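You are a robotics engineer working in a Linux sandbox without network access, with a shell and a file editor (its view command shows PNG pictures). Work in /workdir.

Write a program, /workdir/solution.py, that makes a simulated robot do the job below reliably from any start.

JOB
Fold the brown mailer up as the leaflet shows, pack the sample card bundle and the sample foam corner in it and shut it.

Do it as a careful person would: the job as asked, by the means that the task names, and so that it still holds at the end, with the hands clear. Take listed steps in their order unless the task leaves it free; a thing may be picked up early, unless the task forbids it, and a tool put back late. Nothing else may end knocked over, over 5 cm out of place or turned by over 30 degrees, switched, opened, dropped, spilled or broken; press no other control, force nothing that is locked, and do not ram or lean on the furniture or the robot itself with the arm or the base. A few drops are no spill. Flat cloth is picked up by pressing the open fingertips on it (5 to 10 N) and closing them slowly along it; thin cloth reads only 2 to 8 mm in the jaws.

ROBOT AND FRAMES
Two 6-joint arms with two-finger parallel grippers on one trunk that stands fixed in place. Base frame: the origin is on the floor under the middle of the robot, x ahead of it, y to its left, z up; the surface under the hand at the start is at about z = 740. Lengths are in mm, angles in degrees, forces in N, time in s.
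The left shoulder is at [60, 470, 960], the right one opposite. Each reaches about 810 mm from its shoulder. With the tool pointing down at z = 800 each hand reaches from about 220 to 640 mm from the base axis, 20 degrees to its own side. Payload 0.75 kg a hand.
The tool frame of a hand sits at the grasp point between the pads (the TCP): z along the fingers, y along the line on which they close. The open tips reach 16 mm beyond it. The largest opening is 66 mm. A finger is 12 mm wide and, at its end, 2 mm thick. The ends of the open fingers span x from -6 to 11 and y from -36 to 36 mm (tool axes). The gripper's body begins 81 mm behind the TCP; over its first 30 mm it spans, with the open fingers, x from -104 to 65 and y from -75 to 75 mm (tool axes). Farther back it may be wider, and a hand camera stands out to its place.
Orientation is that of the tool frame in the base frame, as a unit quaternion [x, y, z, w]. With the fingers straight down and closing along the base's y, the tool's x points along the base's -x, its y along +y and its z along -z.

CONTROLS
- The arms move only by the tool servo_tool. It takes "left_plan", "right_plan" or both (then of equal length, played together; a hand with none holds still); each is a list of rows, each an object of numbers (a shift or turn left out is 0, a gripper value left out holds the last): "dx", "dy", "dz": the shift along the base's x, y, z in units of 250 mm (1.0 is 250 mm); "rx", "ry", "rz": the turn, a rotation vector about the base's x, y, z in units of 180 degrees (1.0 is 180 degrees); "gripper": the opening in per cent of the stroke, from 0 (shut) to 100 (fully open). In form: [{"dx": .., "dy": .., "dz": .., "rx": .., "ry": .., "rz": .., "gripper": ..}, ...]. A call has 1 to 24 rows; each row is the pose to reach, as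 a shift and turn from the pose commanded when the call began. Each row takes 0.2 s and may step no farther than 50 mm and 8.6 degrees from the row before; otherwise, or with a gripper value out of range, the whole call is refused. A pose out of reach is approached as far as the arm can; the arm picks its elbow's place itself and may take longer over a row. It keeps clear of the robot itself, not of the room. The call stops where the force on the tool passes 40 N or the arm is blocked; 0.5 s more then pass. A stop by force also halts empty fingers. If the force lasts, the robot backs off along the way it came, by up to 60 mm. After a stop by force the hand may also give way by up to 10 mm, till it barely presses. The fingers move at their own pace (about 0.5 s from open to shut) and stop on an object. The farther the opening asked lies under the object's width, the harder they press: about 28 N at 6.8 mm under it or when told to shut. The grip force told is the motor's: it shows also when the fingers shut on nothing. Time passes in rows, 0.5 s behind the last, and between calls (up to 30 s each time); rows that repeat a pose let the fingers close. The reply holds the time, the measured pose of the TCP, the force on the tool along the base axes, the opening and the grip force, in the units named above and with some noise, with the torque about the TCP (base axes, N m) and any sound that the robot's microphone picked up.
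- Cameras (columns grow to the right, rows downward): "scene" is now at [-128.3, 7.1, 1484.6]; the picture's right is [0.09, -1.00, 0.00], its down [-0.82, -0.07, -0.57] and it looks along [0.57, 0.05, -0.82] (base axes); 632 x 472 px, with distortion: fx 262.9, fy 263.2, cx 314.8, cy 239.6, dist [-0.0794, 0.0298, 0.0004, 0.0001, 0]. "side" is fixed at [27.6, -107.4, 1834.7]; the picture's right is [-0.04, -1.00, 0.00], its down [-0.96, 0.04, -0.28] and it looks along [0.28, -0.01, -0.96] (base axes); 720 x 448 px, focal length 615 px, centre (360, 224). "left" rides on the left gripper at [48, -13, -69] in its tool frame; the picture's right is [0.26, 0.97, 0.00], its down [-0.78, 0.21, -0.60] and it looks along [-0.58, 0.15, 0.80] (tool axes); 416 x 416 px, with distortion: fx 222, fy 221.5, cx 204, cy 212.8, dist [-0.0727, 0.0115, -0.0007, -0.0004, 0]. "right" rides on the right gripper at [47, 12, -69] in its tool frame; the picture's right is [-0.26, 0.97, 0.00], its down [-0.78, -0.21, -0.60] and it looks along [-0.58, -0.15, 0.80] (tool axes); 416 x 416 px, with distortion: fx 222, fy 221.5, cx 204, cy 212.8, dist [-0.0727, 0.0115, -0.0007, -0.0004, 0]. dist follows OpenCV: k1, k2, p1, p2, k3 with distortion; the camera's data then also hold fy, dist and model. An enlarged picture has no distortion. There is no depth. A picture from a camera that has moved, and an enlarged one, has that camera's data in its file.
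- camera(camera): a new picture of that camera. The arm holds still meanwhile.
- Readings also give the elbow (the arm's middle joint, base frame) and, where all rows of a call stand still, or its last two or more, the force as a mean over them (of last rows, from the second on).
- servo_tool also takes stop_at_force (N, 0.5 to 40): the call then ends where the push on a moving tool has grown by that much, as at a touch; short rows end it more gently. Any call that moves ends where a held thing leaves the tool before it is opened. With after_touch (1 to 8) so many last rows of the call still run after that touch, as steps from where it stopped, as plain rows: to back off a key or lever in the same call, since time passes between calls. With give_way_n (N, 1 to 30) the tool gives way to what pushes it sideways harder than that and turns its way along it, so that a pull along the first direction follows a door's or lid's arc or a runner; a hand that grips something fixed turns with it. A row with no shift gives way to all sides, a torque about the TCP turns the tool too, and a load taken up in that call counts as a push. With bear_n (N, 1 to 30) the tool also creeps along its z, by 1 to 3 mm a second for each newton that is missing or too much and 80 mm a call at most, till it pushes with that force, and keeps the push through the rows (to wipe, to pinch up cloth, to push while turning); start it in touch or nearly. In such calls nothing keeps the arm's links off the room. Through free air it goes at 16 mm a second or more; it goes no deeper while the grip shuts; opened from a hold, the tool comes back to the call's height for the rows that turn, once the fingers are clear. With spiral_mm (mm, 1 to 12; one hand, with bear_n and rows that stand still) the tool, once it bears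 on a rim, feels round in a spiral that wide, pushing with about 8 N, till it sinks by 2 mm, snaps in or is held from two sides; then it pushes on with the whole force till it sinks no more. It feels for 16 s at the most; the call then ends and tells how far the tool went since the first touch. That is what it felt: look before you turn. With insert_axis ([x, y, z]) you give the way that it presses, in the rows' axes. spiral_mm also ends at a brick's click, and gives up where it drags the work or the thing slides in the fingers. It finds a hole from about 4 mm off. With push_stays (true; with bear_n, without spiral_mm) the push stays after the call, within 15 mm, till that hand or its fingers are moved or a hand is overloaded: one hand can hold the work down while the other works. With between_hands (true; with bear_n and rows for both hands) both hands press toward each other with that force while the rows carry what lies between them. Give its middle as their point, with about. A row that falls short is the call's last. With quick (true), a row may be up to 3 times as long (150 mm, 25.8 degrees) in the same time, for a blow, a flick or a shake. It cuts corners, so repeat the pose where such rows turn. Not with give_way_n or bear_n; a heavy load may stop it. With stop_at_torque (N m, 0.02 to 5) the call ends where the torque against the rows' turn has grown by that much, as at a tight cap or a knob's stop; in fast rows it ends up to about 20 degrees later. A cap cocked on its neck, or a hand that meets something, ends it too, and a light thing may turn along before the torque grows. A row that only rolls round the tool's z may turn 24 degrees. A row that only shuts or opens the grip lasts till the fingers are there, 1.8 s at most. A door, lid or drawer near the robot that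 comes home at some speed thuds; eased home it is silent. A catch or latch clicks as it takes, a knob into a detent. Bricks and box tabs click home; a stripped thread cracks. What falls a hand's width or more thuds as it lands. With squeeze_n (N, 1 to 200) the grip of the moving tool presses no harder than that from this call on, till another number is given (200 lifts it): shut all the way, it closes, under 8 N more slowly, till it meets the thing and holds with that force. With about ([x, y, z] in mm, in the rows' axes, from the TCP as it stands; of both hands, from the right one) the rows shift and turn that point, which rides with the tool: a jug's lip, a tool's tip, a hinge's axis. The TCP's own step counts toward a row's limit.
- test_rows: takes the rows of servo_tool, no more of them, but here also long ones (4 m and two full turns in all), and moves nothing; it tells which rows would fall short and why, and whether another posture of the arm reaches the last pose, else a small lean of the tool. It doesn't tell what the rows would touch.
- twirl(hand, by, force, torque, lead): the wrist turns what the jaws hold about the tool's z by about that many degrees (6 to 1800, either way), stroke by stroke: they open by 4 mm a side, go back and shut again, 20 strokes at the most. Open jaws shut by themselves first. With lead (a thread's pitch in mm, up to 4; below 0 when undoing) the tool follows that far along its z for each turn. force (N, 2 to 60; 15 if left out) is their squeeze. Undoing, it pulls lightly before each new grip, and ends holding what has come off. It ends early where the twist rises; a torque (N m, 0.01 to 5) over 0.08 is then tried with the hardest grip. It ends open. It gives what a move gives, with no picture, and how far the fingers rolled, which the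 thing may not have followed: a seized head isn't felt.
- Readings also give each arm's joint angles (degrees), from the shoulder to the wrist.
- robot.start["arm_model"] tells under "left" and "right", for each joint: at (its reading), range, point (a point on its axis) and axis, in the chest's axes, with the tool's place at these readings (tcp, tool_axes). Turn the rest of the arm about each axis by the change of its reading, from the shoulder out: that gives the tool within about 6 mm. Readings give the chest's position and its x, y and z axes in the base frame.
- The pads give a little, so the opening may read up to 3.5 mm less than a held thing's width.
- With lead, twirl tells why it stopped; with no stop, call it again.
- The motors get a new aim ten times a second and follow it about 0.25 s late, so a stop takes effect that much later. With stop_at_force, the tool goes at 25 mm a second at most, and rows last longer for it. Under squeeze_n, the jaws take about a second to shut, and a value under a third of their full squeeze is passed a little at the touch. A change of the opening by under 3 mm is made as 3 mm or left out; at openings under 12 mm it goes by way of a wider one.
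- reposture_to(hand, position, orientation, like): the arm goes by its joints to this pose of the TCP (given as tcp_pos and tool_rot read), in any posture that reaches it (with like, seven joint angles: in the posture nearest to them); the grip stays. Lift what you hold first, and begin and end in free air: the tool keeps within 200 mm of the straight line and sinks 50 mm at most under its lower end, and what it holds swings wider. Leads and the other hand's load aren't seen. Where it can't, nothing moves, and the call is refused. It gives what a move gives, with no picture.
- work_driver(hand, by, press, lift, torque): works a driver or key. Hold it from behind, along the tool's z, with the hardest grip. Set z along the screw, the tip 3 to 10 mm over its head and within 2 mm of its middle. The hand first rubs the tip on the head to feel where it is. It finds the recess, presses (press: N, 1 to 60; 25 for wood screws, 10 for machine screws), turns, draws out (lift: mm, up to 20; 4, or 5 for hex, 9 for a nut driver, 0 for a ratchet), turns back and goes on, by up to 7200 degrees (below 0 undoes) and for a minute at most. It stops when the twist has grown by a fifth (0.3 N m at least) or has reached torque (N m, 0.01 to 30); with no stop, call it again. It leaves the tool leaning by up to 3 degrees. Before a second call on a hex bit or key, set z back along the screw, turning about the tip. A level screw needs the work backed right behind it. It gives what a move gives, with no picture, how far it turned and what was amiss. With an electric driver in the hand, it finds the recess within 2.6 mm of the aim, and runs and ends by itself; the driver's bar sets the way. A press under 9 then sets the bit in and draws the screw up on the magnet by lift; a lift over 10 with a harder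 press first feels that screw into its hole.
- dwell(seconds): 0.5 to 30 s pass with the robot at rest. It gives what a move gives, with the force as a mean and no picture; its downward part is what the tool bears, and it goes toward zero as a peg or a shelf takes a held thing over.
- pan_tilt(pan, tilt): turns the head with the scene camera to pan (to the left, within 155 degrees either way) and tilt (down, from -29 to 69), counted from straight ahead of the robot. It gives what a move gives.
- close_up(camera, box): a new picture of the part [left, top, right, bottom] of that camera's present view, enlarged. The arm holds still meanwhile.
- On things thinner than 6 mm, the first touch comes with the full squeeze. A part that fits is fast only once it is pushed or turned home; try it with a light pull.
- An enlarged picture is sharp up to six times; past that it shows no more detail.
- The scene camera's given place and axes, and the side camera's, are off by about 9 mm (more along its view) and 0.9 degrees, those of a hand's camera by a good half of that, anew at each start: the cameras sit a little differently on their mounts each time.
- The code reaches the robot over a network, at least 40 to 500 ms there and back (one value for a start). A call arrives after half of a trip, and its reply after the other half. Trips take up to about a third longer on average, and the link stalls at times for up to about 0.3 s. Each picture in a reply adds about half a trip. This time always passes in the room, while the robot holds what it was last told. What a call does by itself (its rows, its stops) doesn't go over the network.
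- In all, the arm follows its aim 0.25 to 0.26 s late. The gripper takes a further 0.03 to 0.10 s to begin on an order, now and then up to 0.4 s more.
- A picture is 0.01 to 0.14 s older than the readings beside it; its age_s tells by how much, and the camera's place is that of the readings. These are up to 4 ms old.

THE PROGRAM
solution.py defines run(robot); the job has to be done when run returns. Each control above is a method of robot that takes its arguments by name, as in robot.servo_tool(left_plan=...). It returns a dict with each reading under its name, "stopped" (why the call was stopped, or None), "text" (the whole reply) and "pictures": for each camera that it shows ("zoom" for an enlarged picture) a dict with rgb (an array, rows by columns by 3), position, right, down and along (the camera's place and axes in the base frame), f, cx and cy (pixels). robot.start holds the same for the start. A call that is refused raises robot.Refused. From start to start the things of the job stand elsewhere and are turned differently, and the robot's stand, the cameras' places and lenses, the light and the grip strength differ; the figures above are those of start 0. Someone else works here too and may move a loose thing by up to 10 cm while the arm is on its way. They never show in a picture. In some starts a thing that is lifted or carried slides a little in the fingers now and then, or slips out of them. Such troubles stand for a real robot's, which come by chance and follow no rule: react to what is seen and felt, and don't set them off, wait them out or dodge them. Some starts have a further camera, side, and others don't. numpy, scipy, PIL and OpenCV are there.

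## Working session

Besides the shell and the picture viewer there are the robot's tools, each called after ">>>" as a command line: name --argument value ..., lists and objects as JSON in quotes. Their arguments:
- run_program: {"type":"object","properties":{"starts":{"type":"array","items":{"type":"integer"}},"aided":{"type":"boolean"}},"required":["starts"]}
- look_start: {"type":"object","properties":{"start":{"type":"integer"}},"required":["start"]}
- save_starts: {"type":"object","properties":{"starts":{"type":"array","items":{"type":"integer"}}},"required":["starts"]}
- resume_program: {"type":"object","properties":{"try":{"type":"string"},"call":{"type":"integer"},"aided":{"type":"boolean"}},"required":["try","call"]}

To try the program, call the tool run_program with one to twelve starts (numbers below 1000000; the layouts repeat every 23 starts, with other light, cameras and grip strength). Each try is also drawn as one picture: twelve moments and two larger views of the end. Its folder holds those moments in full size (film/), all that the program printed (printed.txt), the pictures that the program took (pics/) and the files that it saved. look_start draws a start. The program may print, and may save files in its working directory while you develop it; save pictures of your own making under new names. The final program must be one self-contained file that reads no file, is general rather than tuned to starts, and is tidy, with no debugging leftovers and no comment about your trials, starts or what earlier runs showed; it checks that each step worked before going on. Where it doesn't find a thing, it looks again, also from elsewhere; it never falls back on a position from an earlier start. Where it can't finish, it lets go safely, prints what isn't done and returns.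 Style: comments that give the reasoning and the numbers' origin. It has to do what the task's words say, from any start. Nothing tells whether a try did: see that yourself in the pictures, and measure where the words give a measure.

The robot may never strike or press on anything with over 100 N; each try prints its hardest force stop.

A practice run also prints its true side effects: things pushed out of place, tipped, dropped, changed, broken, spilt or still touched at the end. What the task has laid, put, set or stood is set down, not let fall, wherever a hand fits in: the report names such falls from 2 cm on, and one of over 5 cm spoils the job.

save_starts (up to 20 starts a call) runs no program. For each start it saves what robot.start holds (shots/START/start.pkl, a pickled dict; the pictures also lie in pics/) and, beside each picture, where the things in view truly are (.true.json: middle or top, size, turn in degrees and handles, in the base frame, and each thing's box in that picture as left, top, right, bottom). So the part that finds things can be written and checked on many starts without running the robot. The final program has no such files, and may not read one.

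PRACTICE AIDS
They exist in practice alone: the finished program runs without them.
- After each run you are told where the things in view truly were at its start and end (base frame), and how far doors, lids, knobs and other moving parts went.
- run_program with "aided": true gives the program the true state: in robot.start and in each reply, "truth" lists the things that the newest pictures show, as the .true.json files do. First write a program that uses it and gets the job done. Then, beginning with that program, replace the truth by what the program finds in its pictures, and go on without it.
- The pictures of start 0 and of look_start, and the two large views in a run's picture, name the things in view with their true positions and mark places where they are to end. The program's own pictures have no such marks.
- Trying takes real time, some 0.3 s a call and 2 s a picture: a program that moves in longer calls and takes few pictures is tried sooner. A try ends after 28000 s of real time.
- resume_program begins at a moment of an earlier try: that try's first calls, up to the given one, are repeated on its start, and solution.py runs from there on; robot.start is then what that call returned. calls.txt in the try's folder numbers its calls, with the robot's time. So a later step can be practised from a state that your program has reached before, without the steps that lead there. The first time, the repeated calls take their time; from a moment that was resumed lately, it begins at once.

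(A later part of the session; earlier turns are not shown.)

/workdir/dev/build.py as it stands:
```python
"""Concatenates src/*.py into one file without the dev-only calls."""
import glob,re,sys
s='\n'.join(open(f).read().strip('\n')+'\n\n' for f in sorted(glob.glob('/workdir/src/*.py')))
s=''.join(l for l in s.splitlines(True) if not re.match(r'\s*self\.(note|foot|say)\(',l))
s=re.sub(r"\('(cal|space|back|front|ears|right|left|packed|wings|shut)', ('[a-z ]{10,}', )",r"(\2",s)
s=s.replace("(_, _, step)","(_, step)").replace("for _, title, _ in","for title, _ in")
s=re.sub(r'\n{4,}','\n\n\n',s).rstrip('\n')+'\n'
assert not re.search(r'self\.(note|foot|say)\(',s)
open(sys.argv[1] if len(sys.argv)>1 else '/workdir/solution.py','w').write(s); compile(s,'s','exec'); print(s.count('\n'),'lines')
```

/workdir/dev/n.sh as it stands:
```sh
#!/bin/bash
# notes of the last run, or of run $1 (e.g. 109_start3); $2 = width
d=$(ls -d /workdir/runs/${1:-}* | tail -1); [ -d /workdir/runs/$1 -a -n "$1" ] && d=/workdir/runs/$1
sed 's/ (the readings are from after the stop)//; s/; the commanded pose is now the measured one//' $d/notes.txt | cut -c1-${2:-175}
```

>>> run_program --starts '[3,8,16,21]' --aided true

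```text
start 3: the program ran to its end; ended at 1452 s after 764 calls; force stops 3, the hardest at 43 N; side effects: none; picture: runs/138_start3/film.png
truly, at the start (base frame, mm): brown mailer middle [372.0, 7.0, 741.0], turned -53.0 degrees; sample card bundle middle [593.0, 298.0, 748.0], turned -44.0 degrees; brown mailer inside top [375.0, 9.0, 743.0], turned -53.0 degrees; sample foam corner middle [356.0, -371.0, 748.0], turned -116.0 degrees; brown mailer right front ear middle [372.0, -137.0, 741.0], turned to -0.0 degrees (shut 90.0, open 0.0); brown mailer front wall middle [302.0, -46.0, 741.0], turned to 0.0 degrees (shut 90.0, open 0.0); brown mailer right outer wall middle [448.0, -93.0, 741.0], turned to -0.0 degrees (shut 90.0, open 0.0); brown mailer right wall top middle [469.0, -120.0, 741.0], turned to 0.0 degrees (shut 90.0, open 0.0); brown mailer right inner wall middle [489.0, -148.0, 741.0], turned to 0.0 degrees (shut 90.0, open 0.0); brown mailer left front ear middle [234.0, 46.0, 741.0], turned to -0.0 degrees (shut 90.0, open 0.0); brown mailer right back ear middle [511.0, -32.0, 741.0], turned to 0.0 degrees (shut 90.0, open 0.0); brown mailer back wall middle [442.0, 60.0, 741.0], turned to -0.0 degrees (shut 90.0, open 0.0); brown mailer left outer wall middle [297.0, 107.0, 741.0], turned to -0.0 degrees (shut 90.0, open 0.0); brown mailer left wall top middle [276.0, 135.0, 741.0], turned to 0.0 degrees (shut 90.0, open 0.0)
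truly, at the end (base frame, mm): brown mailer middle [336.0, 12.0, 741.0], turned -91.0 degrees; sample card bundle middle [340.0, 51.0, 751.0], turned -92.0 degrees; brown mailer inside top [340.0, 12.0, 743.0], turned -91.0 degrees; sample foam corner middle [330.0, -9.0, 751.0], turned -92.0 degrees; brown mailer left wall top middle [339.0, 102.0, 804.0], turned to 94.0 degrees (shut 90.0, open 0.0); brown mailer left outer wall middle [339.0, 106.0, 773.0], turned to 89.6 degrees (shut 90.0, open 0.0); brown mailer left front ear middle [307.0, 103.0, 772.0], turned to 89.5 degrees (shut 90.0, open 0.0); brown mailer left inner wall middle [339.0, 98.0, 773.0], turned to 85.4 degrees (shut 90.0, open 0.0); brown mailer right wall top middle [334.0, -78.0, 804.0], turned to 93.9 degrees (shut 90.0, open 0.0); brown mailer left back ear middle [370.0, 101.0, 771.0], turned to 89.5 degrees (shut 90.0, open 0.0); brown mailer left lid wing middle [339.0, 89.0, 780.0], turned to 103.2 degrees (shut 90.0, open 0.0); brown mailer right outer wall middle [334.0, -81.0, 773.0], turned to 89.6 degrees (shut 90.0, open 0.0); brown mailer right front ear middle [302.0, -77.0, 772.0], turned to 89.5 degrees (shut 90.0, open 0.0); brown mailer right inner wall middle [334.0, -74.0, 773.0], turned to 85.5 degrees (shut 90.0, open 0.0); brown mailer right back ear middle [365.0, -79.0, 771.0], turned to 89.5 degrees (shut 90.0, open 0.0); brown mailer right lid wing middle [335.0, -68.0, 779.0], turned to 94.1 degrees (shut 90.0, open 0.0)
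truly, parts that move: brown mailer right front ear turns from 90 (shut) to 0 (open) degrees: -0 at the start, -54.1 to 170.6 on the way, 89.5 at the end; brown mailer front wall turns from 90 (shut) to 0 (open) degrees: 0 at the start, 0 to 155.2 on the way, 89.3 at the end; brown mailer right outer wall turns from 90 (shut) to 0 (open) degrees: -0 at the start, -0.1 to 90.6 on the way, 89.6 at the end; brown mailer right wall top turns from 90 (shut) to 0 (open) degrees: 0 at the start, -2.9 to 95 on the way, 93.9 at the end; brown mailer right inner wall turns from 90 (shut) to 0 (open) degrees: 0 at the start, 0 to 130 on the way, 85.5 at the end; brown mailer left front ear turns from 90 (shut) to 0 (open) degrees: -0 at the start, -54.1 to 163.5 on the way, 89.5 at the end; brown mailer right back ear turns from 90 (shut) to 0 (open) degrees: 0 at the start, -4.2 to 156.7 on the way, 89.5 at the end; brown mailer back wall turns from 90 (shut) to 0 (open) degrees: -0 at the start, -0.1 to 124.1 on the way, 88.6 at the end
DONE

start 8: the program ran to its end; ended at 1489 s after 712 calls; force stops 1, the hardest at 40 N; side effects: none; picture: runs/138_start8/film.png
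truly, at the start (base frame, mm): brown mailer middle [319.0, -35.0, 741.0], turned -72.0 degrees; sample card bundle middle [301.0, 400.0, 748.0], turned -92.0 degrees; brown mailer inside top [323.0, -34.0, 743.0], turned -72.0 degrees; sample foam corner middle [372.0, -326.0, 748.0], turned -100.0 degrees; brown mailer right wall top middle [368.0, -188.0, 741.0], turned to 0.0 degrees (shut 90.0, open 0.0); brown mailer right inner wall middle [378.0, -220.0, 741.0], turned to 0.0 degrees (shut 90.0, open 0.0); brown mailer right outer wall middle [357.0, -155.0, 741.0], turned to -0.0 degrees (shut 90.0, open 0.0); brown mailer right front ear middle [272.0, -171.0, 741.0], turned to -0.0 degrees (shut 90.0, open 0.0); brown mailer right back ear middle [437.0, -119.0, 741.0], turned to 0.0 degrees (shut 90.0, open 0.0); brown mailer front wall middle [236.0, -62.0, 741.0], turned to 0.0 degrees (shut 90.0, open 0.0); brown mailer right lid wing middle [518.0, -83.0, 741.0], turned to 0.0 degrees (shut 90.0, open 0.0); brown mailer left outer wall middle [281.0, 84.0, 741.0], turned to -0.0 degrees (shut 90.0, open 0.0); brown mailer left wall top middle [271.0, 117.0, 741.0], turned to 0.0 degrees (shut 90.0, open 0.0); brown mailer back wall middle [403.0, -9.0, 741.0], turned to -0.0 degrees (shut 90.0, open 0.0); brown mailer left inner wall middle [260.0, 150.0, 741.0], turned to 0.0 degrees (shut 90.0, open 0.0); brown mailer left front ear middle [202.0, 48.0, 741.0], turned to -0.0 degrees (shut 90.0, open 0.0)
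truly, at the end (base frame, mm): brown mailer middle [349.0, 10.0, 741.0], turned -92.0 degrees; sample card bundle middle [353.0, 44.0, 751.0], turned 87.0 degrees; brown mailer inside top [353.0, 9.0, 743.0], turned -92.0 degrees; sample foam corner middle [339.0, -16.0, 751.0], turned -92.0 degrees; brown mailer left wall top middle [351.0, 100.0, 804.0], turned to 94.0 degrees (shut 90.0, open 0.0); brown mailer left front ear middle [319.0, 101.0, 772.0], turned to 89.5 degrees (shut 90.0, open 0.0); brown mailer left outer wall middle [351.0, 103.0, 773.0], turned to 89.6 degrees (shut 90.0, open 0.0); brown mailer right wall top middle [346.0, -81.0, 804.0], turned to 93.9 degrees (shut 90.0, open 0.0); brown mailer left inner wall middle [351.0, 96.0, 773.0], turned to 85.3 degrees (shut 90.0, open 0.0); brown mailer left back ear middle [382.0, 99.0, 771.0], turned to 89.5 degrees (shut 90.0, open 0.0); brown mailer left lid wing middle [352.0, 86.0, 780.0], turned to 103.2 degrees (shut 90.0, open 0.0); brown mailer right outer wall middle [346.0, -84.0, 773.0], turned to 89.6 degrees (shut 90.0, open 0.0); brown mailer right front ear middle [315.0, -80.0, 772.0], turned to 89.5 degrees (shut 90.0, open 0.0); brown mailer right inner wall middle [346.0, -77.0, 773.0], turned to 85.4 degrees (shut 90.0, open 0.0); brown mailer right back ear middle [377.0, -81.0, 771.0], turned to 89.5 degrees (shut 90.0, open 0.0); brown mailer right lid wing middle [348.0, -70.0, 779.0], turned to 94.9 degrees (shut 90.0, open 0.0)
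truly, parts that move: brown mailer right wall top turns from 90 (shut) to 0 (open) degrees: 0 at the start, -1 to 95 on the way, 93.9 at the end; brown mailer right inner wall turns from 90 (shut) to 0 (open) degrees: 0 at the start, 0 to 129.6 on the way, 85.4 at the end; brown mailer right outer wall turns from 90 (shut) to 0 (open) degrees: -0 at the start, -0.1 to 90.5 on the way, 89.6 at the end; brown mailer right front ear turns from 90 (shut) to 0 (open) degrees: -0 at the start, -69.9 to 168.4 on the way, 89.5 at the end; brown mailer right back ear turns from 90 (shut) to 0 (open) degrees: 0 at the start, -3.5 to 157.1 on the way, 89.5 at the end; brown mailer front wall turns from 90 (shut) to 0 (open) degrees: 0 at the start, 0 to 159.9 on the way, 89.4 at the end; brown mailer right lid wing turns from 90 (shut) to 0 (open) degrees: 0 at the start, -3.6 to 172 on the way, 94.9 at the end; brown mailer left outer wall turns from 90 (shut) to 0 (open) degrees: -0 at the start, -0 to 90.5 on the way, 89.6 at the end
DONE

start 16: the program ran to its end; ended at 1388 s after 767 calls; force stops 0; side effects: none; picture: runs/138_start16/film.png
truly, at the start (base frame, mm): brown mailer middle [325.0, -21.0, 741.0], turned -80.0 degrees; sample card bundle middle [371.0, 244.0, 748.0], turned -78.0 degrees; brown mailer inside top [329.0, -20.0, 743.0], turned -80.0 degrees; sample foam corner middle [410.0, -340.0, 748.0], turned -62.0 degrees; brown mailer right wall top middle [354.0, -178.0, 741.0], turned to 0.0 degrees (shut 90.0, open 0.0); brown mailer right inner wall middle [360.0, -212.0, 741.0], turned to 0.0 degrees (shut 90.0, open 0.0); brown mailer right outer wall middle [348.0, -144.0, 741.0], turned to -0.0 degrees (shut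 90.0, open 0.0); brown mailer right back ear middle [431.0, -118.0, 741.0], turned to 0.0 degrees (shut 90.0, open 0.0); brown mailer right front ear middle [261.0, -150.0, 741.0], turned to -0.0 degrees (shut 90.0, open 0.0); brown mailer right lid wing middle [516.0, -93.0, 741.0], turned to 0.0 degrees (shut 90.0, open 0.0); brown mailer back wall middle [412.0, -5.0, 741.0], turned to -0.0 degrees (shut 90.0, open 0.0); brown mailer front wall middle [239.0, -37.0, 741.0], turned to 0.0 degrees (shut 90.0, open 0.0); brown mailer left outer wall middle [303.0, 102.0, 741.0], turned to -0.0 degrees (shut 90.0, open 0.0); brown mailer left wall top middle [296.0, 136.0, 741.0], turned to 0.0 degrees (shut 90.0, open 0.0); brown mailer left inner wall middle [290.0, 170.0, 741.0], turned to 0.0 degrees (shut 90.0, open 0.0); brown mailer left back ear middle [390.0, 108.0, 741.0], turned to 0.0 degrees (shut 90.0, open 0.0)
truly, at the end (base frame, mm): brown mailer middle [348.0, 2.0, 741.0], turned -88.0 degrees; sample card bundle middle [349.0, 39.0, 751.0], turned -90.0 degrees; brown mailer inside top [352.0, 2.0, 743.0], turned -88.0 degrees; sample foam corner middle [337.0, -22.0, 751.0], turned -89.0 degrees; brown mailer left wall top middle [346.0, 92.0, 804.0], turned to 93.7 degrees (shut 90.0, open 0.0); brown mailer right wall top middle [351.0, -88.0, 804.0], turned to 94.0 degrees (shut 90.0, open 0.0); brown mailer left outer wall middle [346.0, 95.0, 773.0], turned to 89.6 degrees (shut 90.0, open 0.0); brown mailer left front ear middle [314.0, 91.0, 772.0], turned to 89.5 degrees (shut 90.0, open 0.0); brown mailer right front ear middle [319.0, -89.0, 772.0], turned to 89.5 degrees (shut 90.0, open 0.0); brown mailer right outer wall middle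 [351.0, -92.0, 773.0], turned to 89.6 degrees (shut 90.0, open 0.0); brown mailer left inner wall middle [346.0, 88.0, 773.0], turned to 85.6 degrees (shut 90.0, open 0.0); brown mailer left back ear middle [377.0, 93.0, 771.0], turned to 89.5 degrees (shut 90.0, open 0.0); brown mailer right inner wall middle [351.0, -85.0, 773.0], turned to 85.4 degrees (shut 90.0, open 0.0); brown mailer left lid wing middle [347.0, 79.0, 780.0], turned to 103.2 degrees (shut 90.0, open 0.0); brown mailer right lid wing middle [352.0, -78.0, 779.0], turned to 94.3 degrees (shut 90.0, open 0.0); brown mailer right back ear middle [382.0, -87.0, 771.0], turned to 89.5 degrees (shut 90.0, open 0.0)
truly, parts that move: brown mailer right wall top turns from 90 (shut) to 0 (open) degrees: 0 at the start, -0.5 to 95 on the way, 94 at the end; brown mailer right inner wall turns from 90 (shut) to 0 (open) degrees: 0 at the start, 0 to 128.5 on the way, 85.4 at the end; brown mailer right outer wall turns from 90 (shut) to 0 (open) degrees: -0 at the start, -0 to 90.5 on the way, 89.6 at the end; brown mailer right back ear turns from 90 (shut) to 0 (open) degrees: 0 at the start, -4.2 to 155.8 on the way, 89.5 at the end; brown mailer right front ear turns from 90 (shut) to 0 (open) degrees: -0 at the start, -66 to 168.7 on the way, 89.5 at the end; brown mailer right lid wing turns from 90 (shut) to 0 (open) degrees: 0 at the start, -3.8 to 172 on the way, 94.3 at the end; brown mailer back wall turns from 90 (shut) to 0 (open) degrees: -0 at the start, -0 to 127.2 on the way, 89.9 at the end; brown mailer front wall turns from 90 (shut) to 0 (open) degrees: 0 at the start, 0 to 158.6 on the way, 89.3 at the end
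DONE

start 21: the program ran to its end; ended at 1543 s after 731 calls; force stops 0; side effects: none; picture: runs/138_start21/film.png
truly, at the start (base frame, mm): brown mailer middle [279.0, -58.0, 741.0], turned -113.0 degrees; sample card bundle middle [534.0, 138.0, 748.0], turned -76.0 degrees; brown mailer inside top [282.0, -60.0, 743.0], turned -113.0 degrees; sample foam corner middle [305.0, -322.0, 748.0], turned -94.0 degrees; brown mailer left wall top middle [341.0, 89.0, 741.0], turned to 0.0 degrees (shut 90.0, open 0.0); brown mailer left inner wall middle [355.0, 120.0, 741.0], turned to 0.0 degrees (shut 90.0, open 0.0); brown mailer right lid wing middle [398.0, -224.0, 741.0], turned to 0.0 degrees (shut 90.0, open 0.0); brown mailer left outer wall middle [328.0, 57.0, 741.0], turned to -0.0 degrees (shut 90.0, open 0.0); brown mailer right back ear middle [313.0, -198.0, 741.0], turned to 0.0 degrees (shut 90.0, open 0.0); brown mailer left front ear middle [244.0, 81.0, 741.0], turned to -0.0 degrees (shut 90.0, open 0.0); brown mailer left back ear middle [403.0, 13.0, 741.0], turned to 0.0 degrees (shut 90.0, open 0.0); brown mailer right wall top middle [216.0, -206.0, 741.0], turned to 0.0 degrees (shut 90.0, open 0.0); brown mailer right inner wall middle [203.0, -237.0, 741.0], turned to 0.0 degrees (shut 90.0, open 0.0); brown mailer right outer wall middle [230.0, -173.0, 741.0], turned to -0.0 degrees (shut 90.0, open 0.0); brown mailer lid middle [439.0, -127.0, 741.0], turned to -0.0 degrees (shut 90.0, open 0.0); brown mailer back wall middle [360.0, -93.0, 741.0], turned to -0.0 degrees (shut 90.0, open 0.0)
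truly, at the end (base frame, mm): brown mailer middle [351.0, 8.0, 741.0], turned -91.0 degrees; sample card bundle middle [353.0, 45.0, 751.0], turned -93.0 degrees; brown mailer inside top [355.0, 8.0, 743.0], turned -91.0 degrees; sample foam corner middle [344.0, -15.0, 751.0], turned -93.0 degrees; brown mailer left wall top middle [352.0, 98.0, 804.0], turned to 94.0 degrees (shut 90.0, open 0.0); brown mailer right wall top middle [349.0, -82.0, 804.0], turned to 94.0 degrees (shut 90.0, open 0.0); brown mailer left outer wall middle [352.0, 101.0, 773.0], turned to 89.6 degrees (shut 90.0, open 0.0); brown mailer left front ear middle [320.0, 99.0, 772.0], turned to 89.5 degrees (shut 90.0, open 0.0); brown mailer right outer wall middle [349.0, -86.0, 773.0], turned to 89.6 degrees (shut 90.0, open 0.0); brown mailer left inner wall middle [352.0, 94.0, 773.0], turned to 85.3 degrees (shut 90.0, open 0.0); brown mailer left back ear middle [383.0, 98.0, 771.0], turned to 89.5 degrees (shut 90.0, open 0.0); brown mailer right inner wall middle [349.0, -78.0, 773.0], turned to 85.4 degrees (shut 90.0, open 0.0); brown mailer left lid wing middle [353.0, 85.0, 780.0], turned to 103.2 degrees (shut 90.0, open 0.0); brown mailer right back ear middle [380.0, -83.0, 771.0], turned to 89.5 degrees (shut 90.0, open 0.0); brown mailer right lid wing middle [350.0, -72.0, 779.0], turned to 94.8 degrees (shut 90.0, open 0.0); mailer leaflet middle [667.0, -366.0, 873.0], turned -88.0 degrees
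truly, parts that move: brown mailer left wall top turns from 90 (shut) to 0 (open) degrees: 0 at the start, -0.4 to 95 on the way, 94 at the end; brown mailer left inner wall turns from 90 (shut) to 0 (open) degrees: 0 at the start, 0 to 133.6 on the way, 85.3 at the end; brown mailer right lid wing turns from 90 (shut) to 0 (open) degrees: 0 at the start, -3.9 to 172 on the way, 94.8 at the end; brown mailer left outer wall turns from 90 (shut) to 0 (open) degrees: -0 at the start, -0 to 90.5 on the way, 89.6 at the end; brown mailer right back ear turns from 90 (shut) to 0 (open) degrees: 0 at the start, -2.8 to 156.4 on the way, 89.5 at the end; brown mailer left front ear turns from 90 (shut) to 0 (open) degrees: -0 at the start, -46.2 to 167.7 on the way, 89.5 at the end; brown mailer left back ear turns from 90 (shut) to 0 (open) degrees: 0 at the start, -1.4 to 155.3 on the way, 89.5 at the end; brown mailer right wall top turns from 90 (shut) to 0 (open) degrees: 0 at the start, -0.8 to 95.1 on the way, 94 at the end
DONE
```

```bash
cd /workdir; cp /tmp/solution_129.py solution.py; for s in 3 8 16 21; do echo == $s; dev/n.sh 138_start$s | grep -E 'hand search|CK|FAILED|TROUBLE|STOP.*force|Error' | tr '\n' ';' | cut -c1-1800; echo; done
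```

```text
== 3
CK cal 55;  hand search card bundle 2 [0. 0. 0.] 0 0.93;  hand search foam corner 2 [ 1. -1.  0.] -1 0.92;CK space 93;STOP 128 stopped in row 8 (left hand): the force on the tool passed its limit at 40 N;CK back 199;STOP 228 stopped in row 2 (left hand): the force on the tool passed its limit at 43 N;CK front 292;CK ears 385;STOP 427 stopped in row 2 (left hand): the force on the tool passed its limit at 40 N;CK right 465;CK left 525;  hand search card bundle 2 [-1.  1.  0.] 2 0.9;  hand search foam corner 2 [ 1. -1.  0.] -2 0.91;CK packed 636;CK wings 722;CK shut 764;

== 8
CK cal 53;  hand search card bundle 2 [12.  0.  0.] -180 0.85;  hand search foam corner 2 [1. 1. 0.] 0 0.93;CK space 82;CK back 180;CK front 254;CK ears 347;STOP 390 stopped in row 2 (left hand): the force on the tool passed its limit at 40 N;CK right 427;CK left 486;  hand search card bundle 2 [13. -3.  0.] -180 0.83;  hand search foam corner 2 [1. 1. 0.] 0 0.93;CK packed 595;CK wings 680;CK shut 712;

== 16
CK cal 53;  hand search card bundle 2 [0. 0. 0.] 0 0.81;  hand search foam corner 2 [-2.  0.  0.] 0 0.79;CK space 93;CK back 188;CK front 290;CK ears 383;CK right 464;CK left 525;  hand search card bundle 2 [0. 0. 0.] 0 0.86;  hand search foam corner 2 [-1.  0.  0.] 0 0.86;CK packed 651;CK wings 736;CK shut 767;

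== 21
CK cal 53;  hand search card bundle 2 [-3.  0.  0.] -2 0.92;  hand search foam corner 2 [2. 0. 0.] 0 0.92;CK space 103;CK back 195;CK front 264;CK ears 357;CK right 435;CK left 496;  hand search card bundle 2 [-3. -5.  0.] 0 0.77;  hand search foam corner 2 [2. 2. 0.] 0 0.88;CK packed 617;CK wings 701;CK shut 731;
```

```bash
cd /workdir; python3 dev/build.py; python3 dev/lint.py solution.py | grep -v '^unused'; awk 'length>120' solution.py; diff /tmp/solution_129.py solution.py; cp solution.py /tmp/solution_139.py; rm -rf /tmp/src_139; cp -r src /tmp/src_139; grep -nE "open\(|pickle|truth|\.say|\.note|sys\.path" solution.py; head -30 solution.py
```

```text
2402 lines
1802a1803,1806
>     def __init__(self, robot):
>         super().__init__(robot)
>         self.fallen = []                 # the things that got into the box by a fall
> 
2029a2034
>         laid = False
2034,2035c2039,2042
<             if thing and not self.is_inside(thing) and not self.load(thing, station):
<                 continue
---
>             if thing and not self.is_inside(thing):
>                 laid = self.load(thing, station)
>                 if not laid:
>                     continue
2037a2045,2046
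>                 if not laid:
>                     self.fallen.append(name)
2389,2390c2398,2402
<             return
<     print('The mailer is folded, packed and shut.')
---
>             break
>     else:
>         print('The mailer is folded, packed and shut.')
>     for name in job.fallen:
>         print(f'Not as asked: the {name} was not set down, but slipped out of the jaws and fell into the box.')
"""Folds the flat mailer into a box, packs the card bundle and the foam corner, and shuts the lid.

The order is the leaflet's: back and front wall, the four ears, each side wall rolled over its ears until its tabs
click into their slots, then the contents, the lid's wings and flap, and the lid. One hand pins the mailer while the
other folds.

The arms are soft and their readings are off by more than the board is thick, so the flat blank first serves as a gauge
for calibrating arms and cameras. From then on a model of the mailer (its place and the angle of each crease) is fitted
to a picture after every step, and a step is repeated until the picture shows it done.

The numbers: sizes are those of the blank, of the two things and of the gripper. A fingertip's way follows the arc of
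the panel that it moves, in the mailer's own frame. A crease in this board springs back to about 0.6 of the angle it was
bent to, less 8 degrees, so each is bent that much further than it has to stay. Lengths are in mm, angles in degrees
and forces in N unless said otherwise.
"""
import contextlib
import functools
import itertools
import re

import cv2
import numpy as np
from scipy.optimize import least_squares
from scipy.spatial.transform import Rotation

HANDS = ('left', 'right')
SIDE = {'left': -1, 'right': 1}      # sign of the mailer's X on that hand's side
OTHER = {'left': 'right', 'right': 'left'}
# All work is done in the base frame lowered onto the table top; the calibration finds that top's exact height.
TABLE = np.array([0.0, 0.0, 740.0])
```

>>> run_program --starts '[805,806,807,808,809,810,811,812,813,814,815,816]'

```text
start 805: the program ran to its end; ended at 1521 s after 716 calls; force stops 0; side effects: none; picture: runs/139_start805/film.png
truly, at the start (base frame, mm): brown mailer middle [289.0, -76.0, 741.0], turned -112.0 degrees; sample card bundle middle [326.0, 258.0, 748.0], turned 141.0 degrees; brown mailer inside top [293.0, -77.0, 743.0], turned -112.0 degrees; sample foam corner middle [416.0, -374.0, 748.0], turned 79.0 degrees; brown mailer left wall top middle [348.0, 72.0, 741.0], turned to 0.0 degrees (shut 90.0, open 0.0); brown mailer left inner wall middle [361.0, 104.0, 741.0], turned to 0.0 degrees (shut 90.0, open 0.0); brown mailer left outer wall middle [335.0, 40.0, 741.0], turned to -0.0 degrees (shut 90.0, open 0.0); brown mailer right lid wing middle [412.0, -239.0, 741.0], turned to 0.0 degrees (shut 90.0, open 0.0); brown mailer right back ear middle [326.0, -215.0, 741.0], turned to 0.0 degrees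 (shut 90.0, open 0.0); brown mailer left front ear middle [251.0, 63.0, 741.0], turned to -0.0 degrees (shut 90.0, open 0.0); brown mailer left back ear middle [412.0, -2.0, 741.0], turned to 0.0 degrees (shut 90.0, open 0.0); brown mailer right outer wall middle [242.0, -192.0, 741.0], turned to -0.0 degrees (shut 90.0, open 0.0); brown mailer right wall top middle [229.0, -224.0, 741.0], turned to 0.0 degrees (shut 90.0, open 0.0); brown mailer lid middle [451.0, -141.0, 741.0], turned to -0.0 degrees (shut 90.0, open 0.0); brown mailer back wall middle [371.0, -109.0, 741.0], turned to -0.0 degrees (shut 90.0, open 0.0); brown mailer right inner wall middle [216.0, -256.0, 741.0], turned to 0.0 degrees (shut 90.0, open 0.0)
truly, at the end (base frame, mm): brown mailer middle [356.0, 11.0, 741.0], turned -90.0 degrees; sample card bundle middle [358.0, 47.0, 751.0], turned -92.0 degrees; brown mailer inside top [360.0, 11.0, 743.0], turned -90.0 degrees; sample foam corner middle [366.0, -17.0, 751.0], turned 173.0 degrees; brown mailer left wall top middle [356.0, 102.0, 804.0], turned to 93.9 degrees (shut 90.0, open 0.0); brown mailer left outer wall middle [356.0, 105.0, 773.0], turned to 89.6 degrees (shut 90.0, open 0.0); brown mailer left front ear middle [324.0, 101.0, 772.0], turned to 89.5 degrees (shut 90.0, open 0.0); brown mailer right wall top middle [356.0, -79.0, 804.0], turned to 94.1 degrees (shut 90.0, open 0.0); brown mailer left inner wall middle [356.0, 98.0, 773.0], turned to 85.5 degrees (shut 90.0, open 0.0); brown mailer left back ear middle [387.0, 101.0, 771.0], turned to 89.5 degrees (shut 90.0, open 0.0); mailer leaflet middle [656.0, -430.0, 873.0], turned -90.0 degrees; brown mailer left lid wing middle [357.0, 88.0, 780.0], turned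 to 103.3 degrees (shut 90.0, open 0.0); brown mailer right outer wall middle [356.0, -82.0, 773.0], turned to 89.6 degrees (shut 90.0, open 0.0); brown mailer right inner wall middle [356.0, -75.0, 773.0], turned to 85.3 degrees (shut 90.0, open 0.0); brown mailer right back ear middle [387.0, -79.0, 771.0], turned to 89.5 degrees (shut 90.0, open 0.0); brown mailer right lid wing middle [357.0, -68.0, 779.0], turned to 95.4 degrees (shut 90.0, open 0.0)
truly, parts that move: brown mailer left wall top turns from 90 (shut) to 0 (open) degrees: 0 at the start, -0.3 to 95 on the way, 93.9 at the end; brown mailer left inner wall turns from 90 (shut) to 0 (open) degrees: 0 at the start, 0 to 135.1 on the way, 85.5 at the end; brown mailer left outer wall turns from 90 (shut) to 0 (open) degrees: -0 at the start, -0 to 90.5 on the way, 89.6 at the end; brown mailer right lid wing turns from 90 (shut) to 0 (open) degrees: 0 at the start, -4.3 to 172 on the way, 95.4 at the end; brown mailer right back ear turns from 90 (shut) to 0 (open) degrees: 0 at the start, -3.8 to 156.7 on the way, 89.5 at the end; brown mailer left front ear turns from 90 (shut) to 0 (open) degrees: -0 at the start, -50.8 to 169.5 on the way, 89.5 at the end; brown mailer left back ear turns from 90 (shut) to 0 (open) degrees: 0 at the start, -2 to 155.5 on the way, 89.5 at the end; brown mailer right outer wall turns from 90 (shut) to 0 (open) degrees: -0 at the start, -0 to 90.7 on the way, 89.6 at the end
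The mailer is folded, packed and shut.

start 806: the program ran to its end; ended at 1313 s after 693 calls; force stops 1, the hardest at 40 N; side effects: none; picture: runs/139_start806/film.png
truly, at the start (base frame, mm): brown mailer middle [302.0, 64.0, 741.0], turned -96.0 degrees; sample card bundle middle [355.0, 382.0, 748.0], turned 32.0 degrees; brown mailer inside top [306.0, 63.0, 743.0], turned -96.0 degrees; sample foam corner middle [315.0, -273.0, 748.0], turned 108.0 degrees; brown mailer left inner wall middle [324.0, 257.0, 741.0], turned to 0.0 degrees (shut 90.0, open 0.0); brown mailer left wall top middle [320.0, 222.0, 741.0], turned to 0.0 degrees (shut 90.0, open 0.0); brown mailer left back ear middle [401.0, 168.0, 741.0], turned to 0.0 degrees (shut 90.0, open 0.0); brown mailer left outer wall middle [316.0, 188.0, 741.0], turned to -0.0 degrees (shut 90.0, open 0.0); brown mailer left lid wing middle [488.0, 148.0, 741.0], turned to 0.0 degrees (shut 90.0, open 0.0); brown mailer right wall top middle [284.0, -95.0, 741.0], turned to 0.0 degrees (shut 90.0, open 0.0); brown mailer right outer wall middle [288.0, -61.0, 741.0], turned to -0.0 degrees (shut 90.0, open 0.0); brown mailer right inner wall middle [280.0, -129.0, 741.0], turned to 0.0 degrees (shut 90.0, open 0.0); brown mailer right front ear middle [203.0, -41.0, 741.0], turned to -0.0 degrees (shut 90.0, open 0.0); brown mailer right back ear middle [375.0, -60.0, 741.0], turned to 0.0 degrees (shut 90.0, open 0.0); brown mailer left front ear middle [229.0, 188.0, 741.0], turned to -0.0 degrees (shut 90.0, open 0.0); brown mailer front wall middle [215.0, 74.0, 741.0], turned to 0.0 degrees (shut 90.0, open 0.0)
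truly, at the end (base frame, mm): brown mailer middle [352.0, 4.0, 741.0], turned -90.0 degrees; sample card bundle middle [354.0, 42.0, 751.0], turned -92.0 degrees; brown mailer inside top [356.0, 4.0, 743.0], turned -90.0 degrees; sample foam corner middle [346.0, -19.0, 751.0], turned -92.0 degrees; brown mailer left wall top middle [352.0, 94.0, 804.0], turned to 93.8 degrees (shut 90.0, open 0.0); brown mailer right wall top middle [352.0, -86.0, 804.0], turned to 94.1 degrees (shut 90.0, open 0.0); brown mailer left outer wall middle [352.0, 97.0, 773.0], turned to 89.6 degrees (shut 90.0, open 0.0); brown mailer left front ear middle [321.0, 94.0, 772.0], turned to 89.5 degrees (shut 90.0, open 0.0); brown mailer right outer wall middle [352.0, -90.0, 773.0], turned to 89.6 degrees (shut 90.0, open 0.0); brown mailer right front ear middle [320.0, -86.0, 772.0], turned to 89.5 degrees (shut 90.0, open 0.0); brown mailer left inner wall middle [352.0, 90.0, 773.0], turned to 85.5 degrees (shut 90.0, open 0.0); brown mailer left back ear middle [383.0, 94.0, 771.0], turned to 89.5 degrees (shut 90.0, open 0.0); brown mailer right inner wall middle [352.0, -83.0, 773.0], turned to 85.3 degrees (shut 90.0, open 0.0); brown mailer left lid wing middle [353.0, 81.0, 780.0], turned to 103.3 degrees (shut 90.0, open 0.0); brown mailer right lid wing middle [353.0, -77.0, 779.0], turned to 93.5 degrees (shut 90.0, open 0.0); brown mailer right back ear middle [383.0, -86.0, 771.0], turned to 89.5 degrees (shut 90.0, open 0.0)
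truly, parts that move: brown mailer left inner wall turns from 90 (shut) to 0 (open) degrees: 0 at the start, 0 to 132.2 on the way, 85.5 at the end; brown mailer left wall top turns from 90 (shut) to 0 (open) degrees: 0 at the start, -0.5 to 95 on the way, 93.8 at the end; brown mailer left back ear turns from 90 (shut) to 0 (open) degrees: 0 at the start, -1.7 to 155.6 on the way, 89.5 at the end; brown mailer left outer wall turns from 90 (shut) to 0 (open) degrees: -0 at the start, -0.1 to 90.5 on the way, 89.6 at the end; brown mailer left lid wing turns from 90 (shut) to 0 (open) degrees: 0 at the start, -14.2 to 172 on the way, 103.3 at the end; brown mailer right wall top turns from 90 (shut) to 0 (open) degrees: 0 at the start, -0.7 to 95 on the way, 94.1 at the end; brown mailer right outer wall turns from 90 (shut) to 0 (open) degrees: -0 at the start, -0 to 90.5 on the way, 89.6 at the end; brown mailer right inner wall turns from 90 (shut) to 0 (open) degrees: 0 at the start, 0 to 128.2 on the way, 85.3 at the end
The mailer is folded, packed and shut.

start 807: the program ran to its end; ended at 1276 s after 691 calls; force stops 0; side effects: none; picture: runs/139_start807/film.png
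truly, at the start (base frame, mm): brown mailer middle [254.0, -23.0, 741.0], turned -72.0 degrees; sample card bundle middle [280.0, 314.0, 748.0], turned 172.0 degrees; brown mailer inside top [257.0, -21.0, 743.0], turned -72.0 degrees; sample foam corner middle [371.0, -319.0, 748.0], turned 179.0 degrees; brown mailer left lid wing middle [386.0, 133.0, 741.0], turned to 0.0 degrees (shut 90.0, open 0.0); brown mailer right back ear middle [372.0, -104.0, 741.0], turned to 0.0 degrees (shut 90.0, open 0.0); brown mailer left back ear middle [299.0, 114.0, 741.0], turned to 0.0 degrees (shut 90.0, open 0.0); brown mailer right wall top middle [304.0, -174.0, 741.0], turned to 0.0 degrees (shut 90.0, open 0.0); brown mailer right inner wall middle [315.0, -207.0, 741.0], turned to 0.0 degrees (shut 90.0, open 0.0); brown mailer right outer wall middle [293.0, -141.0, 741.0], turned to -0.0 degrees (shut 90.0, open 0.0); brown mailer lid middle [419.0, 33.0, 741.0], turned to -0.0 degrees (shut 90.0, open 0.0); brown mailer right lid wing middle [453.0, -67.0, 741.0], turned to 0.0 degrees (shut 90.0, open 0.0); brown mailer tuck flap middle [497.0, 59.0, 741.0], turned to -0.0 degrees (shut 90.0, open 0.0); brown mailer back wall middle [337.0, 5.0, 741.0], turned to -0.0 degrees (shut 90.0, open 0.0); brown mailer left outer wall middle [214.0, 96.0, 741.0], turned to -0.0 degrees (shut 90.0, open 0.0); brown mailer left wall top middle [203.0, 129.0, 741.0], turned to 0.0 degrees (shut 90.0, open 0.0)
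truly, at the end (base frame, mm): brown mailer middle [352.0, 8.0, 741.0], turned -87.0 degrees; sample card bundle middle [350.0, 46.0, 751.0], turned 89.0 degrees; brown mailer inside top [356.0, 8.0, 743.0], turned -87.0 degrees; sample foam corner middle [345.0, -17.0, 751.0], turned -88.0 degrees; mailer leaflet middle [581.0, -322.0, 873.0], turned -94.0 degrees; brown mailer left wall top middle [347.0, 98.0, 804.0], turned to 93.9 degrees (shut 90.0, open 0.0); brown mailer left outer wall middle [347.0, 102.0, 773.0], turned to 89.6 degrees (shut 90.0, open 0.0); brown mailer right wall top middle [356.0, -82.0, 804.0], turned to 93.8 degrees (shut 90.0, open 0.0); brown mailer left inner wall middle [348.0, 95.0, 773.0], turned to 85.5 degrees (shut 90.0, open 0.0); brown mailer left back ear middle [378.0, 100.0, 771.0], turned to 89.5 degrees (shut 90.0, open 0.0); brown mailer left lid wing middle [349.0, 85.0, 780.0], turned to 103.2 degrees (shut 90.0, open 0.0); brown mailer right front ear middle [325.0, -83.0, 772.0], turned to 89.5 degrees (shut 90.0, open 0.0); brown mailer right outer wall middle [357.0, -85.0, 773.0], turned to 89.6 degrees (shut 90.0, open 0.0); brown mailer right inner wall middle [356.0, -78.0, 773.0], turned to 85.5 degrees (shut 90.0, open 0.0); brown mailer right lid wing middle [357.0, -72.0, 779.0], turned to 93.8 degrees (shut 90.0, open 0.0); brown mailer right back ear middle [387.0, -80.0, 771.0], turned to 89.5 degrees (shut 90.0, open 0.0)
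truly, parts that move: brown mailer left lid wing turns from 90 (shut) to 0 (open) degrees: 0 at the start, -14.2 to 172 on the way, 103.2 at the end; brown mailer right back ear turns from 90 (shut) to 0 (open) degrees: 0 at the start, -2.4 to 155 on the way, 89.5 at the end; brown mailer left back ear turns from 90 (shut) to 0 (open) degrees: 0 at the start, -3 to 156 on the way, 89.5 at the end; brown mailer right wall top turns from 90 (shut) to 0 (open) degrees: 0 at the start, -1.5 to 95.1 on the way, 93.8 at the end; brown mailer right inner wall turns from 90 (shut) to 0 (open) degrees: 0 at the start, 0 to 129.1 on the way, 85.5 at the end; brown mailer right outer wall turns from 90 (shut) to 0 (open) degrees: -0 at the start, -0 to 90.5 on the way, 89.6 at the end; brown mailer lid turns from 90 (shut) to 0 (open) degrees: -0 at the start, -12.9 to 91.4 on the way, 91.3 at the end; brown mailer right lid wing turns from 90 (shut) to 0 (open) degrees: 0 at the start, -3.6 to 172 on the way, 93.8 at the end
The mailer is folded, packed and shut.

start 808: the program ran to its end; ended at 1384 s after 721 calls; force stops 0; side effects: none; picture: runs/139_start808/film.png
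truly, at the start (base frame, mm): brown mailer middle [372.0, 7.0, 741.0], turned -53.0 degrees; sample card bundle middle [593.0, 298.0, 748.0], turned -44.0 degrees; brown mailer inside top [375.0, 9.0, 743.0], turned -53.0 degrees; sample foam corner middle [356.0, -371.0, 748.0], turned -116.0 degrees; brown mailer left back ear middle [372.0, 151.0, 741.0], turned to 0.0 degrees (shut 90.0, open 0.0); brown mailer left lid wing middle [448.0, 196.0, 741.0], turned to 0.0 degrees (shut 90.0, open 0.0); brown mailer back wall middle [443.0, 60.0, 741.0], turned to -0.0 degrees (shut 90.0, open 0.0); brown mailer left outer wall middle [297.0, 107.0, 741.0], turned to -0.0 degrees (shut 90.0, open 0.0); brown mailer left wall top middle [276.0, 134.0, 741.0], turned to 0.0 degrees (shut 90.0, open 0.0); brown mailer right front ear middle [372.0, -137.0, 741.0], turned to -0.0 degrees (shut 90.0, open 0.0); brown mailer lid middle [511.0, 112.0, 741.0], turned to -0.0 degrees (shut 90.0, open 0.0); brown mailer left inner wall middle [255.0, 162.0, 741.0], turned to 0.0 degrees (shut 90.0, open 0.0); brown mailer right wall top middle [469.0, -121.0, 741.0], turned to 0.0 degrees (shut 90.0, open 0.0); brown mailer right inner wall middle [489.0, -148.0, 741.0], turned to 0.0 degrees (shut 90.0, open 0.0); brown mailer right outer wall middle [448.0, -93.0, 741.0], turned to -0.0 degrees (shut 90.0, open 0.0); brown mailer tuck flap middle [577.0, 162.0, 741.0], turned to -0.0 degrees (shut 90.0, open 0.0)
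truly, at the end (base frame, mm): brown mailer middle [340.0, 8.0, 741.0], turned -89.0 degrees; sample card bundle middle [343.0, 46.0, 751.0], turned -91.0 degrees; brown mailer inside top [344.0, 8.0, 743.0], turned -89.0 degrees; sample foam corner middle [335.0, -14.0, 751.0], turned -91.0 degrees; brown mailer left wall top middle [339.0, 99.0, 804.0], turned to 93.8 degrees (shut 90.0, open 0.0); brown mailer right wall top middle [341.0, -82.0, 804.0], turned to 93.5 degrees (shut 90.0, open 0.0); brown mailer left outer wall middle [338.0, 102.0, 773.0], turned to 89.6 degrees (shut 90.0, open 0.0); brown mailer left front ear middle [307.0, 98.0, 772.0], turned to 89.5 degrees (shut 90.0, open 0.0); brown mailer left inner wall middle [339.0, 95.0, 773.0], turned to 85.5 degrees (shut 90.0, open 0.0); brown mailer left back ear middle [369.0, 99.0, 771.0], turned to 89.5 degrees (shut 90.0, open 0.0); brown mailer right outer wall middle [341.0, -85.0, 773.0], turned to 89.6 degrees (shut 90.0, open 0.0); brown mailer left lid wing middle [340.0, 85.0, 780.0], turned to 103.3 degrees (shut 90.0, open 0.0); brown mailer right front ear middle [309.0, -82.0, 772.0], turned to 89.5 degrees (shut 90.0, open 0.0); brown mailer right inner wall middle [341.0, -78.0, 773.0], turned to 85.9 degrees (shut 90.0, open 0.0); brown mailer right back ear middle [372.0, -81.0, 771.0], turned to 89.5 degrees (shut 90.0, open 0.0); brown mailer right lid wing middle [342.0, -72.0, 779.0], turned to 93.7 degrees (shut 90.0, open 0.0)
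truly, parts that move: brown mailer left back ear turns from 90 (shut) to 0 (open) degrees: 0 at the start, -2.7 to 156.2 on the way, 89.5 at the end; brown mailer left lid wing turns from 90 (shut) to 0 (open) degrees: 0 at the start, -13.6 to 172 on the way, 103.3 at the end; brown mailer back wall turns from 90 (shut) to 0 (open) degrees: -0 at the start, -0.1 to 125.2 on the way, 91 at the end; brown mailer left outer wall turns from 90 (shut) to 0 (open) degrees: -0 at the start, -0 to 90.5 on the way, 89.6 at the end; brown mailer left wall top turns from 90 (shut) to 0 (open) degrees: 0 at the start, -0.7 to 95 on the way, 93.8 at the end; brown mailer right front ear turns from 90 (shut) to 0 (open) degrees: -0 at the start, -63.1 to 168 on the way, 89.5 at the end; brown mailer lid turns from 90 (shut) to 0 (open) degrees: -0 at the start, -14.8 to 91.5 on the way, 91.4 at the end; brown mailer left inner wall turns from 90 (shut) to 0 (open) degrees: 0 at the start, -0.4 to 136.2 on the way, 85.5 at the end
The mailer is folded, packed and shut.

start 809: the program ran to its end; ended at 1364 s after 725 calls; force stops 1, the hardest at 42 N; side effects: none; picture: runs/139_start809/film.png
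truly, at the start (base frame, mm): brown mailer middle [354.0, 116.0, 741.0], turned -79.0 degrees; sample card bundle middle [606.0, 333.0, 748.0], turned -4.0 degrees; brown mailer inside top [358.0, 116.0, 743.0], turned -79.0 degrees; sample foam corner middle [311.0, -274.0, 748.0], turned -94.0 degrees; brown mailer right inner wall middle [390.0, -75.0, 741.0], turned to 0.0 degrees (shut 90.0, open 0.0); brown mailer right wall top middle [384.0, -41.0, 741.0], turned to 0.0 degrees (shut 90.0, open 0.0); brown mailer right outer wall middle [377.0, -7.0, 741.0], turned to -0.0 degrees (shut 90.0, open 0.0); brown mailer right front ear middle [290.0, -13.0, 741.0], turned to -0.0 degrees (shut 90.0, open 0.0); brown mailer right back ear middle [460.0, 19.0, 741.0], turned to 0.0 degrees (shut 90.0, open 0.0); brown mailer left back ear middle [418.0, 245.0, 741.0], turned to 0.0 degrees (shut 90.0, open 0.0); brown mailer left outer wall middle [331.0, 239.0, 741.0], turned to -0.0 degrees (shut 90.0, open 0.0); brown mailer left wall top middle [325.0, 273.0, 741.0], turned to 0.0 degrees (shut 90.0, open 0.0); brown mailer left inner wall middle [318.0, 306.0, 741.0], turned to 0.0 degrees (shut 90.0, open 0.0); brown mailer front wall middle [268.0, 100.0, 741.0], turned to 0.0 degrees (shut 90.0, open 0.0); brown mailer left lid wing middle [506.0, 251.0, 741.0], turned to 0.0 degrees (shut 90.0, open 0.0); brown mailer back wall middle [441.0, 132.0, 741.0], turned to -0.0 degrees (shut 90.0, open 0.0)
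truly, at the end (base frame, mm): brown mailer middle [345.0, 5.0, 741.0], turned -90.0 degrees; sample card bundle middle [345.0, 42.0, 751.0], turned -92.0 degrees; brown mailer inside top [349.0, 5.0, 743.0], turned -90.0 degrees; sample foam corner middle [340.0, -21.0, 751.0], turned -89.0 degrees; brown mailer left wall top middle [344.0, 95.0, 804.0], turned to 94.0 degrees (shut 90.0, open 0.0); brown mailer right wall top middle [345.0, -85.0, 804.0], turned to 94.1 degrees (shut 90.0, open 0.0); brown mailer left outer wall middle [344.0, 98.0, 773.0], turned to 89.6 degrees (shut 90.0, open 0.0); brown mailer left front ear middle [313.0, 95.0, 772.0], turned to 89.5 degrees (shut 90.0, open 0.0); brown mailer left inner wall middle [344.0, 91.0, 773.0], turned to 85.4 degrees (shut 90.0, open 0.0); brown mailer left back ear middle [375.0, 95.0, 771.0], turned to 89.5 degrees (shut 90.0, open 0.0); brown mailer right outer wall middle [345.0, -89.0, 773.0], turned to 89.6 degrees (shut 90.0, open 0.0); brown mailer right front ear middle [314.0, -85.0, 772.0], turned to 89.5 degrees (shut 90.0, open 0.0); brown mailer left lid wing middle [345.0, 82.0, 780.0], turned to 103.2 degrees (shut 90.0, open 0.0); brown mailer right inner wall middle [345.0, -81.0, 773.0], turned to 85.2 degrees (shut 90.0, open 0.0); brown mailer right lid wing middle [346.0, -76.0, 779.0], turned to 93.7 degrees (shut 90.0, open 0.0); brown mailer right back ear middle [376.0, -85.0, 771.0], turned to 89.5 degrees (shut 90.0, open 0.0)
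truly, parts that move: brown mailer right inner wall turns from 90 (shut) to 0 (open) degrees: 0 at the start, -0.4 to 129 on the way, 85.2 at the end; brown mailer right wall top turns from 90 (shut) to 0 (open) degrees: 0 at the start, -0.8 to 95 on the way, 94.1 at the end; brown mailer right outer wall turns from 90 (shut) to 0 (open) degrees: -0 at the start, -0 to 90.6 on the way, 89.6 at the end; brown mailer right front ear turns from 90 (shut) to 0 (open) degrees: -0 at the start, -56.6 to 168.2 on the way, 89.5 at the end; brown mailer right back ear turns from 90 (shut) to 0 (open) degrees: 0 at the start, -5.2 to 157.5 on the way, 89.5 at the end; brown mailer left back ear turns from 90 (shut) to 0 (open) degrees: 0 at the start, -2.4 to 154.8 on the way, 89.5 at the end; brown mailer left outer wall turns from 90 (shut) to 0 (open) degrees: -0 at the start, -0 to 90.5 on the way, 89.6 at the end; brown mailer left wall top turns from 90 (shut) to 0 (open) degrees: 0 at the start, -0.4 to 95 on the way, 94 at the end
The mailer is folded, packed and shut.

start 810: the program ran to its end; ended at 1496 s after 724 calls; force stops 0; side effects: none; picture: runs/139_start810/film.png
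truly, at the start (base frame, mm): brown mailer middle [347.0, -48.0, 741.0], turned -77.0 degrees; sample card bundle middle [448.0, 329.0, 748.0], turned -13.0 degrees; brown mailer inside top [351.0, -47.0, 743.0], turned -77.0 degrees; sample foam corner middle [416.0, -348.0, 748.0], turned -65.0 degrees; brown mailer left wall top middle [313.0, 108.0, 741.0], turned to 0.0 degrees (shut 90.0, open 0.0); brown mailer left outer wall middle [320.0, 74.0, 741.0], turned to -0.0 degrees (shut 90.0, open 0.0); brown mailer left inner wall middle [305.0, 142.0, 741.0], turned to 0.0 degrees (shut 90.0, open 0.0); brown mailer left back ear middle [407.0, 83.0, 741.0], turned to 0.0 degrees (shut 90.0, open 0.0); brown mailer left front ear middle [238.0, 45.0, 741.0], turned to -0.0 degrees (shut 90.0, open 0.0); brown mailer left lid wing middle [495.0, 93.0, 741.0], turned to 0.0 degrees (shut 90.0, open 0.0); brown mailer back wall middle [433.0, -29.0, 741.0], turned to -0.0 degrees (shut 90.0, open 0.0); brown mailer front wall middle [262.0, -67.0, 741.0], turned to 0.0 degrees (shut 90.0, open 0.0); brown mailer lid middle [518.0, -10.0, 741.0], turned to -0.0 degrees (shut 90.0, open 0.0); brown mailer right front ear middle [288.0, -179.0, 741.0], turned to -0.0 degrees (shut 90.0, open 0.0); brown mailer right outer wall middle [375.0, -170.0, 741.0], turned to -0.0 degrees (shut 90.0, open 0.0); brown mailer right wall top middle [382.0, -204.0, 741.0], turned to 0.0 degrees (shut 90.0, open 0.0)
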